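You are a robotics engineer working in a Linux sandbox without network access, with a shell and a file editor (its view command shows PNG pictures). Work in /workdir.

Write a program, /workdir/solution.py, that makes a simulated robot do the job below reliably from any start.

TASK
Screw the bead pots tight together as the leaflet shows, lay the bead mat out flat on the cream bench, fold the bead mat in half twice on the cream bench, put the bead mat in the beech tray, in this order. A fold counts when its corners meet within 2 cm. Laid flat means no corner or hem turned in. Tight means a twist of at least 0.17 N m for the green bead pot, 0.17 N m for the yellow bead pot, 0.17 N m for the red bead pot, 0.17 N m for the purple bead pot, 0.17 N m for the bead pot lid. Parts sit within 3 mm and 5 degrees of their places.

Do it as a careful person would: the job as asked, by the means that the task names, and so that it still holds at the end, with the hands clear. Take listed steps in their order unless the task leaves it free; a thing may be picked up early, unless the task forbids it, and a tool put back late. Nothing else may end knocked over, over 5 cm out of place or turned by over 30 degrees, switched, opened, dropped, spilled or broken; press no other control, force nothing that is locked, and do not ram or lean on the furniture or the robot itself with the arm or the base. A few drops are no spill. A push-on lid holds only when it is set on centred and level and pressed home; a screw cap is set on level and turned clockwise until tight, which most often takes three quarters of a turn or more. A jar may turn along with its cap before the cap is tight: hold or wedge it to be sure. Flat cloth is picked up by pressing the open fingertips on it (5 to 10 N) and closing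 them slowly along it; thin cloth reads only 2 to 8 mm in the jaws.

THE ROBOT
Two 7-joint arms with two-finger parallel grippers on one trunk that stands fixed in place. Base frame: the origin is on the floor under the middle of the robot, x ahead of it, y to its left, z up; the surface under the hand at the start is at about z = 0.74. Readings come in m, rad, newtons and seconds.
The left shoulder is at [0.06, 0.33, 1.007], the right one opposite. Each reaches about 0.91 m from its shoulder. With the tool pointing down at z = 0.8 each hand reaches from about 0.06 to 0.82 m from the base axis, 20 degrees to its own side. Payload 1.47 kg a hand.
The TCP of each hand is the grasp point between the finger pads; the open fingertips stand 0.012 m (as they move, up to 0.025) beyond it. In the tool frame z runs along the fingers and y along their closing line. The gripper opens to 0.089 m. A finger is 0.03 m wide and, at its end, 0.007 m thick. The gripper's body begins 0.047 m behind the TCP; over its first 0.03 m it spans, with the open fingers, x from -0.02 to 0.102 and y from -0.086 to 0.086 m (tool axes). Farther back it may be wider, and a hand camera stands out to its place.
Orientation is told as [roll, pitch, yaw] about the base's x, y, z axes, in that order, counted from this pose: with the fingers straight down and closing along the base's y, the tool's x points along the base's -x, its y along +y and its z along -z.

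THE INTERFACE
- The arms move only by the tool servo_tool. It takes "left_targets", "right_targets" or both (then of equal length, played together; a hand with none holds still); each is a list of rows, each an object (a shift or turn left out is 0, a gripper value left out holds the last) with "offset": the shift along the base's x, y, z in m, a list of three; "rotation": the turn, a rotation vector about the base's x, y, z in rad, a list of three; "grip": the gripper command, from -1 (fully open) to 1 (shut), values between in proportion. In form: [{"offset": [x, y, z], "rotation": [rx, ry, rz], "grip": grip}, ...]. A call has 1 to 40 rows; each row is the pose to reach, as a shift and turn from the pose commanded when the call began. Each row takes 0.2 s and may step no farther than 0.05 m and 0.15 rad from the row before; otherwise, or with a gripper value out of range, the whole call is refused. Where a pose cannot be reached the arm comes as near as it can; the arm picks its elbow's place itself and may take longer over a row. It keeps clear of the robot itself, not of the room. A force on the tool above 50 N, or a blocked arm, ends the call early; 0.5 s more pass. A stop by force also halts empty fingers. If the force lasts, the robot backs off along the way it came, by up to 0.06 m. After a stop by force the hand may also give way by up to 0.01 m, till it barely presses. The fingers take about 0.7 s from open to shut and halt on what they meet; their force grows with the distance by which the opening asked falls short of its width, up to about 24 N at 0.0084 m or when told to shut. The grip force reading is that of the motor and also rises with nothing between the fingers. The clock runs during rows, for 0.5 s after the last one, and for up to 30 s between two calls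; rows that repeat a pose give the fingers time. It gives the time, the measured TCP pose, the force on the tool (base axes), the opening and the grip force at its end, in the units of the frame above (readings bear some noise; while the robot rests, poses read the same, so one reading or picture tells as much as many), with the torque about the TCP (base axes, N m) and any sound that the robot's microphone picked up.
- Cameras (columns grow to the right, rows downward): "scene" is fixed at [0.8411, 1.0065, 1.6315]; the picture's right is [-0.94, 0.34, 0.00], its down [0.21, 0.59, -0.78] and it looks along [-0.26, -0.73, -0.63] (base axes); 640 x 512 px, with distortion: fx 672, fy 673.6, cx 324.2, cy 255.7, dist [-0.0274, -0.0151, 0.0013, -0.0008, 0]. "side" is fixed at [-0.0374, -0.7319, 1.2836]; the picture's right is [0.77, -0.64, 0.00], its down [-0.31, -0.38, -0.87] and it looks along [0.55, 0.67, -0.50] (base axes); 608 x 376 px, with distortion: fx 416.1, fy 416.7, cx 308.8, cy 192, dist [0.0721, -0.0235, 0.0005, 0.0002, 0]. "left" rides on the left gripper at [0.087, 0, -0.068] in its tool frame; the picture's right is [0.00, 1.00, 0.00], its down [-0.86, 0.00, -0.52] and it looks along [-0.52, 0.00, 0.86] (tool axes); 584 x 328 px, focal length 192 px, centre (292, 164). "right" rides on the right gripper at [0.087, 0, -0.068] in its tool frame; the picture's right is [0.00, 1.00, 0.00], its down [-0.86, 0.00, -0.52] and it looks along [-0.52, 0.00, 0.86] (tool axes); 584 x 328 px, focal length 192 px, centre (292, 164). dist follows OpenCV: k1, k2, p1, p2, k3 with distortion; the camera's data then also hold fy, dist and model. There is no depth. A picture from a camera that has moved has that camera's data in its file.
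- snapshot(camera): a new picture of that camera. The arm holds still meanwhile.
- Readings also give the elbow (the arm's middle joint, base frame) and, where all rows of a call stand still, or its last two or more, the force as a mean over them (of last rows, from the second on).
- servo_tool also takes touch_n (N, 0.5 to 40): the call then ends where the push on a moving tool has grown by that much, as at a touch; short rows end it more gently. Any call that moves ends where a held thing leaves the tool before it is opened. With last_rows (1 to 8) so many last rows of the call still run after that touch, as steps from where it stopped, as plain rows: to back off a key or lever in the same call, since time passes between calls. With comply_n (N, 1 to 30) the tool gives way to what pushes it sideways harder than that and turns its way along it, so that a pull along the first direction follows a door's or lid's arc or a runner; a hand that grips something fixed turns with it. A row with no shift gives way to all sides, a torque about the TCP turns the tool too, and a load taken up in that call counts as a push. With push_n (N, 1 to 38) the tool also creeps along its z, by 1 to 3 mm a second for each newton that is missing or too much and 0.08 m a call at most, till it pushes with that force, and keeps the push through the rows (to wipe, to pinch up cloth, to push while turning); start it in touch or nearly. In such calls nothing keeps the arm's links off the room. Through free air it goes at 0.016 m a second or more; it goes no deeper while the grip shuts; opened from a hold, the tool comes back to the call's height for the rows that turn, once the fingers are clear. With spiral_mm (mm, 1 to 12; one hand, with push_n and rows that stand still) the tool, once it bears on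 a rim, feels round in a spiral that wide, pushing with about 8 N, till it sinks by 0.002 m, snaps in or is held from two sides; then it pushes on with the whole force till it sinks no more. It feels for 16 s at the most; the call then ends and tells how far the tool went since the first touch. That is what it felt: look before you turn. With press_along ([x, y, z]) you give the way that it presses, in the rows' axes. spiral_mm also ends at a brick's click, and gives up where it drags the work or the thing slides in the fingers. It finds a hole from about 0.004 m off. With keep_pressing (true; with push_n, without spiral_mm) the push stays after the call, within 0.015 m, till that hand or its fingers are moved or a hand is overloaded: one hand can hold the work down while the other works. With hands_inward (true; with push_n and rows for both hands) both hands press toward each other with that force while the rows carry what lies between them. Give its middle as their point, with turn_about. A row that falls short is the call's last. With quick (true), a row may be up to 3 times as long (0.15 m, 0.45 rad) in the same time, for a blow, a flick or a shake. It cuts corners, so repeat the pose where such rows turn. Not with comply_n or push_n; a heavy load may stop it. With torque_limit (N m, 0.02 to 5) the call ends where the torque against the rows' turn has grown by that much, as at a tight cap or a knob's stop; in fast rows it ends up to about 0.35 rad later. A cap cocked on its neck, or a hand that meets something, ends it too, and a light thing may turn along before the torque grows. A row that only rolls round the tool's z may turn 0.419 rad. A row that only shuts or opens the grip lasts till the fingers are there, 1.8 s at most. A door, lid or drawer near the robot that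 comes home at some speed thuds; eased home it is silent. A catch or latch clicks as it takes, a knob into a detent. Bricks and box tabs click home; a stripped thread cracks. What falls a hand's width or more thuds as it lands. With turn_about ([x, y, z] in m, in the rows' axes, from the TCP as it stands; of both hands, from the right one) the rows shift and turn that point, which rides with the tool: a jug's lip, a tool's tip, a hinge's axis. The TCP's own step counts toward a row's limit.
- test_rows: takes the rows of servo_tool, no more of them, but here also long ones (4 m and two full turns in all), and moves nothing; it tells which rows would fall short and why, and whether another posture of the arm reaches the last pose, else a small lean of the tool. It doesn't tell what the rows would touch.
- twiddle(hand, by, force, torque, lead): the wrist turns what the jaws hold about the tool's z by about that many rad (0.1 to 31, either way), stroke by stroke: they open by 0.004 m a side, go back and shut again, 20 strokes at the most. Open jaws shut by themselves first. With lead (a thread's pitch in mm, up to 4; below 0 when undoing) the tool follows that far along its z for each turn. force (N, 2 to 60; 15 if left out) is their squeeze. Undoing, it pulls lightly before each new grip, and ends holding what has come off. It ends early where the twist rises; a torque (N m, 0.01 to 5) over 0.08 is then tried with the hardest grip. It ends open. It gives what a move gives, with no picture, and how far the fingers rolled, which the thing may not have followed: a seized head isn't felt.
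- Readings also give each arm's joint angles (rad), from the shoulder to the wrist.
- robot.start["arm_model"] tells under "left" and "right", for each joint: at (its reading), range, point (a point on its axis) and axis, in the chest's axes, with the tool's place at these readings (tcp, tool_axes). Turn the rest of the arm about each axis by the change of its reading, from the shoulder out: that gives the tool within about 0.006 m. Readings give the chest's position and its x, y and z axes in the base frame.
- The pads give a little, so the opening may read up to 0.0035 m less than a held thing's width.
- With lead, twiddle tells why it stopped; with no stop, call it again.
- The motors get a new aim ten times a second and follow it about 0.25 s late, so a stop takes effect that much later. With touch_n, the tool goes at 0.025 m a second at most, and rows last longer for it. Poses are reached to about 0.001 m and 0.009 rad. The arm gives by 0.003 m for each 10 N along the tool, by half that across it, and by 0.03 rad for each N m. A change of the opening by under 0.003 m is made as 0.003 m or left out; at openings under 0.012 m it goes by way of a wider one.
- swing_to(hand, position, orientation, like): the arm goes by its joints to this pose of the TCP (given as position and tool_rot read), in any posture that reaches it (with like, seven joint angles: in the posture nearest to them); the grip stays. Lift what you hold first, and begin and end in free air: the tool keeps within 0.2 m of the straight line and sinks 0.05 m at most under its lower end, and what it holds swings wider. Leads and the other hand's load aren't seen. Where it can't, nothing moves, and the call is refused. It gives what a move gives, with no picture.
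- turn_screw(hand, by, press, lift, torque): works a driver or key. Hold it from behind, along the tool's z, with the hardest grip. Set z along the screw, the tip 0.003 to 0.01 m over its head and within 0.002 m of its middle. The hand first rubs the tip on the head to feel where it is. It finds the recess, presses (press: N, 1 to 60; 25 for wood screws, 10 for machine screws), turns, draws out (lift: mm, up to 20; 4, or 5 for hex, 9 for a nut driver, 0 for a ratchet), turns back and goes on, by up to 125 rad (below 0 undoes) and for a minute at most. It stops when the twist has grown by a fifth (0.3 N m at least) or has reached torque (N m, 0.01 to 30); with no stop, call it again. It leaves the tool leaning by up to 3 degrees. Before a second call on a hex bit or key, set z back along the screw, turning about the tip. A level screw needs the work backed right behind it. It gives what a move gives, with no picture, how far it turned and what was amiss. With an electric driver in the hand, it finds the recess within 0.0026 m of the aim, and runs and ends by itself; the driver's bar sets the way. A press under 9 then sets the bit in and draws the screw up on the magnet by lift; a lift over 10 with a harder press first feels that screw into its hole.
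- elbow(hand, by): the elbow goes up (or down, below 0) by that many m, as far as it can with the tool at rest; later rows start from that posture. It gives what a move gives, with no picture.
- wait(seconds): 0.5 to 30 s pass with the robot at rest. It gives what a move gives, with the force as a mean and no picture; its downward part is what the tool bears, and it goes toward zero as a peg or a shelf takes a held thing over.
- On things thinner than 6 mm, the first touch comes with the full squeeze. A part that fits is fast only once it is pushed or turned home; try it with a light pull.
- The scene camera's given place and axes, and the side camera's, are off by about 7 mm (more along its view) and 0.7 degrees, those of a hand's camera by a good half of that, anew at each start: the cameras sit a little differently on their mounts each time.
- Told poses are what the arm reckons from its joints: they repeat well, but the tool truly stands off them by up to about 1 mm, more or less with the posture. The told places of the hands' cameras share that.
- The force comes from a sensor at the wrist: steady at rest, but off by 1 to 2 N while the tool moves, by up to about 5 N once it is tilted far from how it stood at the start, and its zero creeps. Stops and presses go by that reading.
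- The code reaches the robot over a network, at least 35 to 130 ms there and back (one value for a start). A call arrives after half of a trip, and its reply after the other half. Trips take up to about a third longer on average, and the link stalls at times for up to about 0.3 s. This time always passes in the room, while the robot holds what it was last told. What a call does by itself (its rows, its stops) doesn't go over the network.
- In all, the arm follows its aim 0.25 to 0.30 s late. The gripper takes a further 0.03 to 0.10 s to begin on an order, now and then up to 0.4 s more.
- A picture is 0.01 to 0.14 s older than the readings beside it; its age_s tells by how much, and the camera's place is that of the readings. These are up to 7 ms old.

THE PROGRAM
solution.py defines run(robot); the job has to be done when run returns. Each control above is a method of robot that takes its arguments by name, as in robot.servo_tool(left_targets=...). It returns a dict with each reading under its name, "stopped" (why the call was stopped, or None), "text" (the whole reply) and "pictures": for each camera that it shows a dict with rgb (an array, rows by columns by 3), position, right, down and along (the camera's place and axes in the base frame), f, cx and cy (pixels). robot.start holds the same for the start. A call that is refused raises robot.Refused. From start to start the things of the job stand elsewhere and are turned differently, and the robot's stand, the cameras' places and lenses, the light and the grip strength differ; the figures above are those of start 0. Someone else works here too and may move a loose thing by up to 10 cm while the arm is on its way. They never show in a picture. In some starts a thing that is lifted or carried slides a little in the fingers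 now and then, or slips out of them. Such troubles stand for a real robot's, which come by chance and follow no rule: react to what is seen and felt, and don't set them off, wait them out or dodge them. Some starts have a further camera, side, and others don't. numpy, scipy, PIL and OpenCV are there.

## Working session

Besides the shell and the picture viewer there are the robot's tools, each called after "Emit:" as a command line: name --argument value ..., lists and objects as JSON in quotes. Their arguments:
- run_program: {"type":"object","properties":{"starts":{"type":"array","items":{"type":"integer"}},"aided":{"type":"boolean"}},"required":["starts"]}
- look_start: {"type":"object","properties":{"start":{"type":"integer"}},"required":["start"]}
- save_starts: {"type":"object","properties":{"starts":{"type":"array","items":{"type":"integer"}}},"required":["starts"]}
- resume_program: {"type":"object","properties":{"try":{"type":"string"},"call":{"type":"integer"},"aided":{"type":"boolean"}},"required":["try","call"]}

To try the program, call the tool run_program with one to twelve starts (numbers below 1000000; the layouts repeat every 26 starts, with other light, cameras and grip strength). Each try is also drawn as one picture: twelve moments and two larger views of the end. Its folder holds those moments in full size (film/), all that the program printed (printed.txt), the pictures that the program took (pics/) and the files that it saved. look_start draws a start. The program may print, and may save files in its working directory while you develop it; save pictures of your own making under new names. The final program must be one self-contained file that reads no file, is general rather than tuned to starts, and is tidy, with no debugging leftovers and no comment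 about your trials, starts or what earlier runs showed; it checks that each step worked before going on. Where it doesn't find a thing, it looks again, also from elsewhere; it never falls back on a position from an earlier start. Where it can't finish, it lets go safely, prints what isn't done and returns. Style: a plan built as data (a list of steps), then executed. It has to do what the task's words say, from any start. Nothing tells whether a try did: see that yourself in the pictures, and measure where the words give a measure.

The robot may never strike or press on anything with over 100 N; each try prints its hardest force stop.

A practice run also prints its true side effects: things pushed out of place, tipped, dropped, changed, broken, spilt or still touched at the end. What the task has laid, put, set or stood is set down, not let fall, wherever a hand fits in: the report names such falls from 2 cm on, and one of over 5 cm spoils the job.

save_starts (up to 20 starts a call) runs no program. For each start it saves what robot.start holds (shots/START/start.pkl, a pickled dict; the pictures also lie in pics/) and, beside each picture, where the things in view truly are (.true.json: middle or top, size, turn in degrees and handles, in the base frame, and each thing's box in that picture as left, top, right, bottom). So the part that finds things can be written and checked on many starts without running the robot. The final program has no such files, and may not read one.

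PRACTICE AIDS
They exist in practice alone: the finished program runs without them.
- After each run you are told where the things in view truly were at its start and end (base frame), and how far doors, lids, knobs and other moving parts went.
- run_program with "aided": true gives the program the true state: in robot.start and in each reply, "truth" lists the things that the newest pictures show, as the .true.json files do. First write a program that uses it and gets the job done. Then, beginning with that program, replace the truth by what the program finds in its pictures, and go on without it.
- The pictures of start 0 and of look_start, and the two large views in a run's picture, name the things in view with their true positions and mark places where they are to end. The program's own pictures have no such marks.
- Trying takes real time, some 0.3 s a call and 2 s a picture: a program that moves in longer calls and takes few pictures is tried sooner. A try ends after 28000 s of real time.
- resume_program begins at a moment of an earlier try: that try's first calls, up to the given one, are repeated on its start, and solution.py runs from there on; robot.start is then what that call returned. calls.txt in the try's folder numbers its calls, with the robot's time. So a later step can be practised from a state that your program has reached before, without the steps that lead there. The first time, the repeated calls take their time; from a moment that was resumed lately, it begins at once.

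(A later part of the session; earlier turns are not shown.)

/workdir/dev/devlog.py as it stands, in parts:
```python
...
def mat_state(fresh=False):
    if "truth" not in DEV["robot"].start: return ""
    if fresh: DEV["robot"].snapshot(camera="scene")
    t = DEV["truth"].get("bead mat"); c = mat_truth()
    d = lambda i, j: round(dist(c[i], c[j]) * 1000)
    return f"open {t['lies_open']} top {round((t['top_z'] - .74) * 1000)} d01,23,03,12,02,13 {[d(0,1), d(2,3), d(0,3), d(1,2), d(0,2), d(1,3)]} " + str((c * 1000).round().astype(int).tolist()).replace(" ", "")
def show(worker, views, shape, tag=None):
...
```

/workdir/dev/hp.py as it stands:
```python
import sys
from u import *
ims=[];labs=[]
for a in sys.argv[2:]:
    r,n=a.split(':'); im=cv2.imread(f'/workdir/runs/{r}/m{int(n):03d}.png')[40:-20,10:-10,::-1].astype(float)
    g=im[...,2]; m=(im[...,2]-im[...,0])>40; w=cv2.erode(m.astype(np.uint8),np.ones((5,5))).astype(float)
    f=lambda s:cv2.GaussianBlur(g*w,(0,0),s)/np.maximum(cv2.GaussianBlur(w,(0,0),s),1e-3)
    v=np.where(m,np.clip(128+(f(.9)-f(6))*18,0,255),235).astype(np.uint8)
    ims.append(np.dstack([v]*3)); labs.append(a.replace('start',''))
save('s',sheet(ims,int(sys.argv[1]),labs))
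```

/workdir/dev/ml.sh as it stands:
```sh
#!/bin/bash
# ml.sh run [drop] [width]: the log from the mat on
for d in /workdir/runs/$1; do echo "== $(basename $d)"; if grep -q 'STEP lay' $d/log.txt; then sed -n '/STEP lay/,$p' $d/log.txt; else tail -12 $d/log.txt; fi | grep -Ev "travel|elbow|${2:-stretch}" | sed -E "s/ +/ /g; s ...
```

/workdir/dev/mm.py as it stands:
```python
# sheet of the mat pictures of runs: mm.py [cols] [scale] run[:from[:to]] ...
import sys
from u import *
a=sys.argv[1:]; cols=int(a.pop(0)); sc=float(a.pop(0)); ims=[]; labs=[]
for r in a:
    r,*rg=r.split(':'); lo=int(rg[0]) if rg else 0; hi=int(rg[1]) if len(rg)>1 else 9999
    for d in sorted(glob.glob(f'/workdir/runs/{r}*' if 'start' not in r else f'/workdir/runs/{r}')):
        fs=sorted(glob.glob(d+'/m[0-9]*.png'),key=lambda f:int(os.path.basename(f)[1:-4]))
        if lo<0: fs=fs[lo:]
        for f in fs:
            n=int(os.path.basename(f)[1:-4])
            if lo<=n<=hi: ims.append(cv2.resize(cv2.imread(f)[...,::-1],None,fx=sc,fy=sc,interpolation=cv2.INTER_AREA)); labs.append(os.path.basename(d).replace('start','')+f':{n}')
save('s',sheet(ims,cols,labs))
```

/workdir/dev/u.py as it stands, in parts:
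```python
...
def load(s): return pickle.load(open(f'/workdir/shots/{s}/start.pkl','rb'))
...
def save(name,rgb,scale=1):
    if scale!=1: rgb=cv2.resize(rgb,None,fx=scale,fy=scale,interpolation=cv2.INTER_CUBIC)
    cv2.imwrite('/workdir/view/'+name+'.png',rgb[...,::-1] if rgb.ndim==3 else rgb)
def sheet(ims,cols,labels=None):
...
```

Emit:
resume_program --try "045_start8" --call 163 --aided true

```text
start 8: the program ran to its end; ended at 361 s after 27 calls; force stops 0; side effects: none; picture: runs/050_start8/film.png
truly, at the start (base frame, m): blue bead pot middle [0.589, -0.109, 0.756], turned -90.0 degrees; green bead pot middle [0.447, 0.023, 0.756], turned 141.0 degrees; yellow bead pot middle [0.595, 0.112, 0.756], turned 94.0 degrees; red bead pot middle [0.685, 0.299, 0.756], turned -110.0 degrees; purple bead pot middle [0.6, -0.199, 0.756], turned 6.0 degrees; bead pot lid middle [0.547, -0.022, 0.747], turned 167.0 degrees; bead mat middle [0.498, 0.227, 0.758], its own corners [[0.525, 0.357, 0.741], [0.528, 0.238, 0.754], [0.513, 0.171, 0.786], [0.573, 0.285, 0.741]], 29% lying open; cream bench top [0.587, -0.04, 0.74], turned -90.0 degrees; beech tray top [0.439, -0.409, 0.745], turned -82.0 degrees; beech tray middle [0.439, -0.409, 0.752], turned -82.0 degrees; bead pot leaflet middle [0.781, -0.04, 0.873], turned -90.0 degrees
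truly, at the end (base frame, m): blue bead pot middle [0.598, -0.615, 0.756], turned -88.0 degrees; green bead pot middle [0.694, 0.536, 0.756], turned 127.0 degrees; yellow bead pot middle [0.634, 0.533, 0.756], turned 63.0 degrees; red bead pot middle [0.57, 0.537, 0.756], turned -100.0 degrees; purple bead pot middle [0.534, -0.616, 0.756], turned 4.0 degrees; bead pot lid middle [0.655, -0.616, 0.747], turned 130.0 degrees; bead mat middle [0.43, -0.037, 0.746], its own corners [[0.377, 0.055, 0.744], [0.38, 0.048, 0.741], [0.376, 0.038, 0.741], [0.378, 0.052, 0.746]], 25% lying open; cream bench top [0.587, -0.04, 0.74], turned -90.0 degrees; beech tray top [0.439, -0.409, 0.745], turned -82.0 degrees; bead pot leaflet middle [0.781, -0.04, 0.873], turned -90.0 degrees; beech tray middle [0.439, -0.409, 0.752], turned -82.0 degrees
```

```bash
cd /workdir/dev; ./ml.sh '049*' 'END|closeup|open 0.51';  ./ml.sh '050*' 'END|closeup|open 0.51'; rm -f ../view/s.png; python3 mm.py 6 0.7 049_start8:9 050_start8:9
```

```text
== 049_start8
14 pinched 0.085 8 -0.008 0.0036
16 hung open 0.06 top 199 [14,22,30,12,19,26] [[267,-48,4],[264,-41,16],[269,-50,23],[250,-62,24]]
18 laid open 0.24 top 42 [27,14,22,12,35,13] [[340,-57,1],[367,-52,1],[375,-61,1],[361,-64,2]]
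24 mat area 0.282 True open 0.28 top 27 [26,12,40,13,34,25] [[369,-58,1],[394,-52,1],[403,-62,1],[406,-74,1]]
24 folded? [31. 13.] 0.282 16
24 GAP 40
== 050_start8
14 pinched 0.085 12 -0.008 0.004
16 hung open 0.07 top 193 [15,23,4,11,23,15] [[379,259,16],[387,247,14],[385,237,17],[381,260,19]]
17 hung open 0.06 top 193 [14,22,5,10,22,15] [[379,257,15],[387,245,14],[385,236,17],[381,258,19]]
19 laid open 0.22 top 42 [6,15,3,11,16,6] [[375,92,4],[377,87,1],[372,77,1],[377,90,6]]
25 mat area 0.254 True open 0.25 top 30 [8,15,4,11,17,7] [[377,55,4],[380,48,1],[376,38,1],[378,52,6]]
25 folded? [0.3 7.4] 0.254 6
25 GAP 17
```

View /workdir/view/s.png

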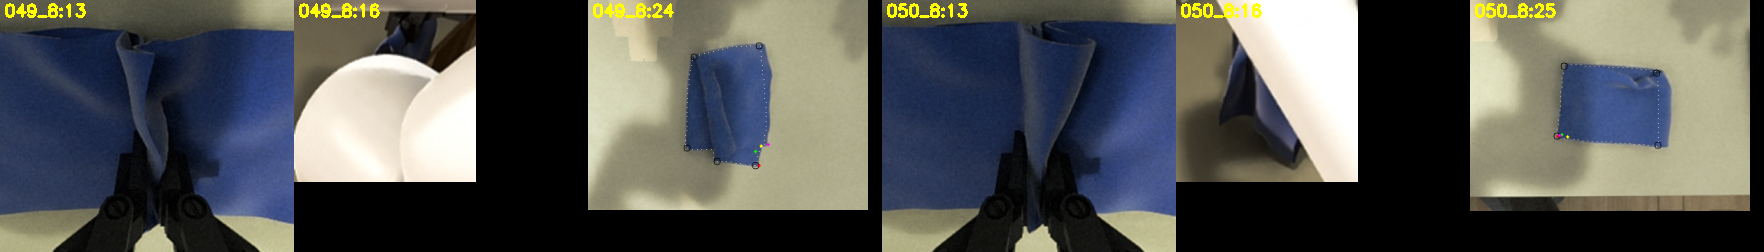

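```bash
cd /workdir/dev; ls ../runs/*/n[0-9]*.npz; grep -h "notch" ../runs/*/log.txt | cut -c1-100; cat > t11.py <<'E'
from u import *
from scipy import ndimage
ims=[];labs=[]
for f in sorted(glob.glob('/workdir/runs/*/n[0-9]*.npz')):
    d=np.load(f); L=d['light'].astype(float); out=[]
    for p in d['peaks']:
        way=(d['notch']-p)/np.linalg.norm(d['notch']-p); sq=np.array([-way[1],way[0]])
        al,ac=np.meshgrid(np.arange(.008,.088,.0006),np.arange(-.012,.012,.0006),indexing='ij')
        P=d['notch']+al[...,None]*way+ac[...,None]*sq
        l=ndimage.map_coordinates(L,np.moveaxis((P-d['low'])/.0006,-1,0),order=1)
        r=ndimage.gaussian_filter(l,(2,1.6),order=(0,2)); sc=[]
        for rr in (r,-r,abs(r)):
            b=np.zeros(r.shape[1])
            for line in rr[::5]: b=ndimage.maximum_filter1d(b,3)+line
            sc.append(round(b.max(),3))
        out.append(sc)
    print(f[14:],out)
    h=L-ndimage.gaussian_filter(L,8); ims.append(np.dstack([np.clip(128+h*900,0,255).astype(np.uint8)[::-1,::-1]]*3)); labs.append(f[14:26])
save('s',sheet(ims,4,labs))
E
rm -f ../view/s.png; python3 t11.py
```

```text
../runs/039_start15/n088.npz
../runs/039_start19/n085.npz
../runs/039_start22/n094.npz
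../runs/039_start25/n118.npz
../runs/039_start25/n207.npz
[88 188s] notch {'left': 0.063, 'right': 0.086}
[85 178s] notch {'left': 0.094, 'right': 0.223}
[94 188s] notch {'left': 0.051, 'right': 0.308}
[118 244s] notch {'left': 1.009, 'right': 0.079}
[207 416s] notch {'left': 0.089, 'right': 0.338}
039_start15/n088.npz [[np.float64(0.08), np.float64(0.114), np.float64(0.123)], [np.float64(0.09), np.float64(0.055), np.float64(0.091)]]
039_start19/n085.npz [[np.float64(0.1), np.float64(0.096), np.float64(0.133)], [np.float64(0.222), np.float64(0.173), np.float64(0.224)]]
039_start22/n094.npz [[np.float64(0.09), np.float64(0.069), np.float64(0.107)], [np.float64(0.303), np.float64(0.246), np.float64(0.305)]]
039_start25/n118.npz [[np.float64(1.009), np.float64(0.968), np.float64(1.046)], [np.float64(0.104), np.float64(0.102), np.float64(0.141)]]
039_start25/n207.npz [[np.float64(0.116), np.float64(0.096), np.float64(0.142)], [np.float64(0.397), np.float64(0.307), np.float64(0.397)]]
```

View /workdir/view/s.png

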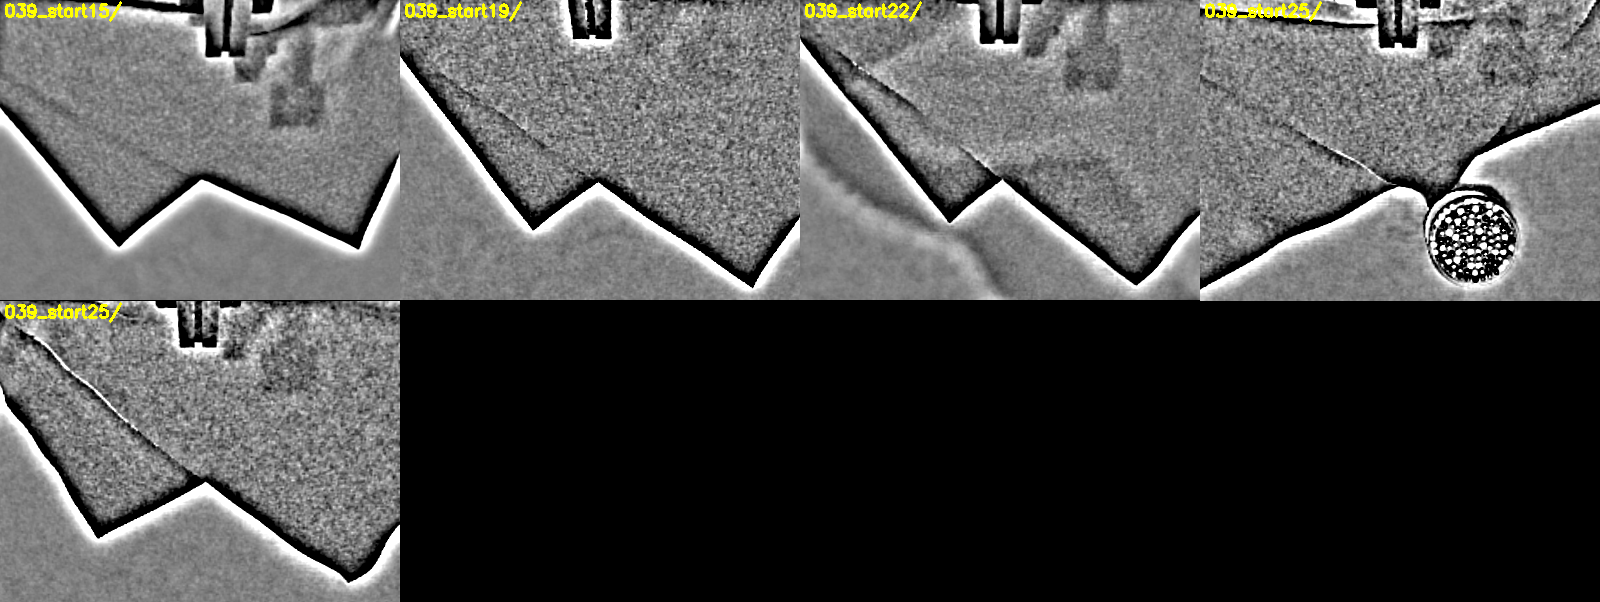

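```bash
cd /workdir/dev; rm -f ../view/s.png; python3 hp.py 4 044_start11:126 044_start11:149 044_start11:184 044_start13:255 044_start5:295 044_start6:163 044_start3:240 044_start10:180; for a in 11:126 11:149 13:255 5:295 6:163 3:240 10:180; do grep -A2 "^\[${a#*:} .*mat area" ../runs/044_start${a%:*}/log.txt | grep -v flat | sed -E 's/d01,23,03,12,02,13 //; s/np.float64//; s/array//g; s/ +/ /g' | cut -c1-150; done
```

```text
[126 251s] mat area 0.848 True open 0.84 top 41 [302, 279, 193, 251, 373, 356] [[433,142,41],[269,-109,1],[492,-224,2],[593,35,28]]
[126 251s] hem ((0.81), ([ 0.27, -0.11]), ([0.44, 0.15]))
[149 294s] mat area 0.875 True open 0.84 top 26 [310, 268, 210, 244, 396, 333] [[300,149,12],[302,-161,2],[546,-161,2],[504,103,26]]
[149 294s] hem ((1.19), ([ 0.55, -0.16]), ([0.54, 0.14]))
[255 504s] mat area 0.843 True open 0.84 top 23 [348, 327, 147, 249, 430, 338] [[404,182,1],[393,-166,1],[641,-176,15],[544,136,1]]
[255 504s] hem ((0.94), ([ 0.64, -0.18]), ([0.56, 0.16]))
[295 585s] mat area 0.802 True open 0.81 top 31 [340, 330, 136, 252, 374, 391] [[535,178,1],[654,-140,9],[404,-172,1],[401,158,13]]
[295 585s] hem ((1.37), ([0.54, 0.17]), ([ 0.65, -0.14]))
[163 329s] mat area 0.758 True open 0.76 top 26 [266, 346, 134, 150, 333, 337] [[425,140,2],[593,-66,7],[501,-184,1],[298,96,1]]
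[163 329s] hem ((0.23), ([0.3, 0.1]), ([ 0.5 , -0.18]))
[240 466s] mat area 0.649 True open 0.65 top 27 [253, 260, 156, 115, 248, 324] [[547,107,7],[408,-104,11],[517,-139,2],[692,52,27]]
[240 466s] hem ((1.22), ([ 0.41, -0.1 ]), ([0.56, 0.14]))
[180 385s] mat area 0.505 True open 0.52 top 20 [326, 245, 203, 223, 433, 138] [[367,-161,3],[367,165,1],[585,213,1],[416,36,1]]
[180 385s] hem ((2.18), ([0.58, 0.21]), ([ 0.37, -0.16]))
```

View /workdir/view/s.png

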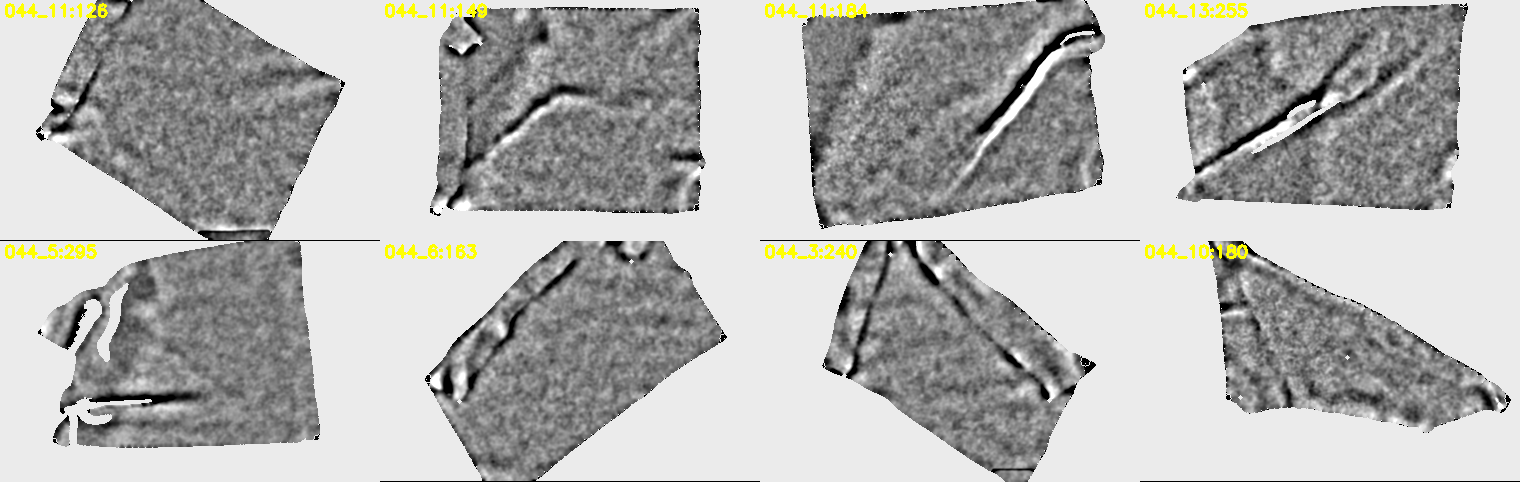

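```bash
cd /workdir/runs; grep -l "Refused" 04*/log.txt; for f in $(grep -l "Refused" 04*/log.txt); do grep -B9 "Refused" $f | grep -v "\^\^" | cut -c1-220 | tail -7; done; cat ../dev/src/60_pots.py | sed -n '225,350p'
```

```text
041_start2/log.txt
042_start3/log.txt
  File "solution.py", line 1956, in f
    r = getattr(self.r, name)(**k); DEV["n"] += 1; self.keep(r)
Refused: row 10 steps farther than a row can; nothing moved
  File "solution.py", line 1945, in f
    r = getattr(self.r, name)(**k); DEV["n"] += 1; self.keep(r)
Refused: row 1 steps farther than a row can; nothing moved
        arms.rows(side, [{}] * 3, push_n=12)
        stopped = arms.roll({side: -2.8}, step=0.3, push_n=12, torque_limit=SEATING_TWIST)
        note("turned", round(first - arms.pose(side).height, 4), arms.read(side, "ft_force"), arms.read(side, "ft_torque"), round(arms.pose(side).yaw - start.yaw, 2), stopped, state())  # dev
        if stopped:
            break
    seated = arms.pose(side).over(arms.at(side), first - NECK)
    arms.go(side, seated.raised(0.007), step=0.004)
    gain = arms.weigh(side) - alone
    note("weigh", gain, gain / len(scene.stack))  # dev
    if gain < 0.5 * POT_WEIGHT * len(scene.stack):
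        return False
    arms.go(side, seated.raised(-0.004), step=0.003, touch_n=2)
    return True


def screw_on(worker, part):
    """Fetches a part and screws it on top of the tower."""
    arms, scene = worker.arms, worker.scene
    for _ in range(6):
        side = pick(worker, part, lambda: grasps(worker, part, hands_for(scene.places[BLUE]),
                                                 liked=lambda hand: screwing_yaw(hand, scene.places[BLUE])))
        if side is None:
            shift(worker, part, scene.places[BLUE])
        elif line_up(worker, side, part) and turn_on(worker, side):
            scene.stack.append(part)
            worker.moved(BLUE, arms.at(side))
            let_go(worker, side)
            return
        elif holds(worker, side):
            arms.go(side, arms.pose(side).raised(0.012))
            put_down(worker, side, part, free_place(scene, part, side, scene.places[BLUE], scene.places[BLUE]))
            worker.search(BLUE)
    raise Trouble(f"the {part.name} would not go on")


def holder_poses(xy):
    """Where the right hand waits beside the tower, and where it holds the lowest pot."""
    back = toward(HOLDER.yaw)
    return [HOLDER.over(xy + back * distance) for distance in (0.085, 0.011)]


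def tightening_place(scene, near):
    grid = Grid(scene.bench.low + 0.07, scene.bench.high - 0.07, 0.02)
    places = grid.points.reshape(-1, 2)
    places = places[(spare_reach("left", above(places, 0.22)) > 0.03) & (places[:, 0] > 0.34) & (places[:, 1] < 0.42)]

    def cost(xy):
        poses = holder_poses(xy)
        balls = np.concatenate([hand_balls(poses, FULL_OPENING).reshape(-1, 4), [(*above(xy, 0.02), 0.04)],
                                [(*above(xy, 0.2), 0.11)]])
        gap = min(scene.gap(balls, BLUE).min(), scene.mat_gap(balls).min())
        return (100 * max(0.02 - gap, 0) + 9 * (not reaches("right", *poses)) + dist(xy, near)
                + 2 * dist(xy, (0.47, 0.02)))

    return min(places, key=cost)


def tighten(worker):
    """One hand holds the lowest pot while the other twists the lid, which tightens every joint between them."""
    arms, scene = worker.arms, worker.scene
    for _ in range(5):
        if "left" not in hands_for(scene.places[BLUE]):
            shift(worker, BLUE, np.array([0.45, 0.1]))
        place = tightening_place(scene, scene.places[BLUE])
        square = yaws_like("left", place, HOLDER.yaw)[-1]
        if not pick(worker, BLUE, lambda: grasps(worker, BLUE, ["left"], liked=lambda hand: square + 0.9)):
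            continue
        hang = worker.hang["left"]
        waiting, holding = holder_poses(place)
        if carry(worker, "left", BLUE, Pose(above(place, hang + 0.008), square + 0.9)):
            worker.travel("right", waiting.raised(0.1))
            arms.go("right", waiting, step=0.025)
            arms.go("left", Pose(above(place, hang + HOLDER.height - 0.006), square + 0.9), step=0.012, settle=1)
            tight = holds(worker, "left") and twist_held(worker, holding, square)
            arms.go("right", waiting, step=0.02)
            if holds(worker, "left"):
                arms.go("left", arms.pose("left").over(place, hang + 0.012), step=0.012)
            worker.rest("right")
            if holds(worker, "left"):
                put_down(worker, "left", BLUE, parking_place(scene) if tight else place)
            else:
                worker.hang["left"] = 0.0
                worker.search(BLUE)
            if tight:
                return
    raise Trouble("the tower could not be tightened")


def twist_held(worker, holding, square):
    """Closes the right hand on the lifted tower and twists with the left; returns whether the twist was reached."""
    arms = worker.arms
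    top, twist = arms.pose("left"), 0.0
    if not arms.go("right", holding, step=0.015, settle=1, touch_n=10):
        slack = arms.read("left", "ft_torque")[2]
        arms.grip("right", 0.0)
        note("holding", arms.read("left", "ft_force"), arms.read("right", "ft_force"), slack, arms.read("right", "elbow"), state())  # dev
        for _ in range(30):
            if twist > TIGHT_TWIST or not holds(worker, "left") or abs(arms.opening("right") - 2 * POT_RADIUS) > 0.004:
                break
            if arms.pose("left").yaw < square - 0.8:
                arms.grip("left", 0.062)
                arms.roll({"left": top.yaw - arms.pose("left").yaw})
                arms.go_exactly("left", top)
                arms.grip("left", 0.0)
            arms.roll({"left": -0.3 if twist < 0.25 else -0.15}, step=0.075, settle=1)
            twist = arms.read("left", "ft_torque")[2] - slack
            note("twist", round(twist, 3), round(arms.pose("left").yaw - square, 2), arms.read("right", "ft_torque"), state())  # dev
    arms.grip("right", FULL_OPENING)
    return twist > TIGHT_TWIST


def parking_place(scene):
    """Where the finished tower is farthest from the work on the mat."""
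    points, near, line = scene.grid.points, scene.bench.low[0], mat_line(scene)
    work = [Box(np.array([near + 0.18, line - 0.2]), np.array([0.40, 0.84])),
            Box(np.array([near + 0.1, line + 0.2]), np.array([0.26, 0.44]))]
    score = (np.min([np.minimum(box.outside(points), 0.22) for box in work] + [scene.from_mat], axis=0)
             + 3 * np.minimum(scene.room(points, BLUE), 0.06) - ~upright_reach("left", points))
    return scene.grid.best(score)[0]


def mat_line(scene):
    """The y about which the mat is laid out: as near straight ahead as the tray allows."""
    return max(0.0, scene.tray.corners[:, 1].max() + 0.23)
```

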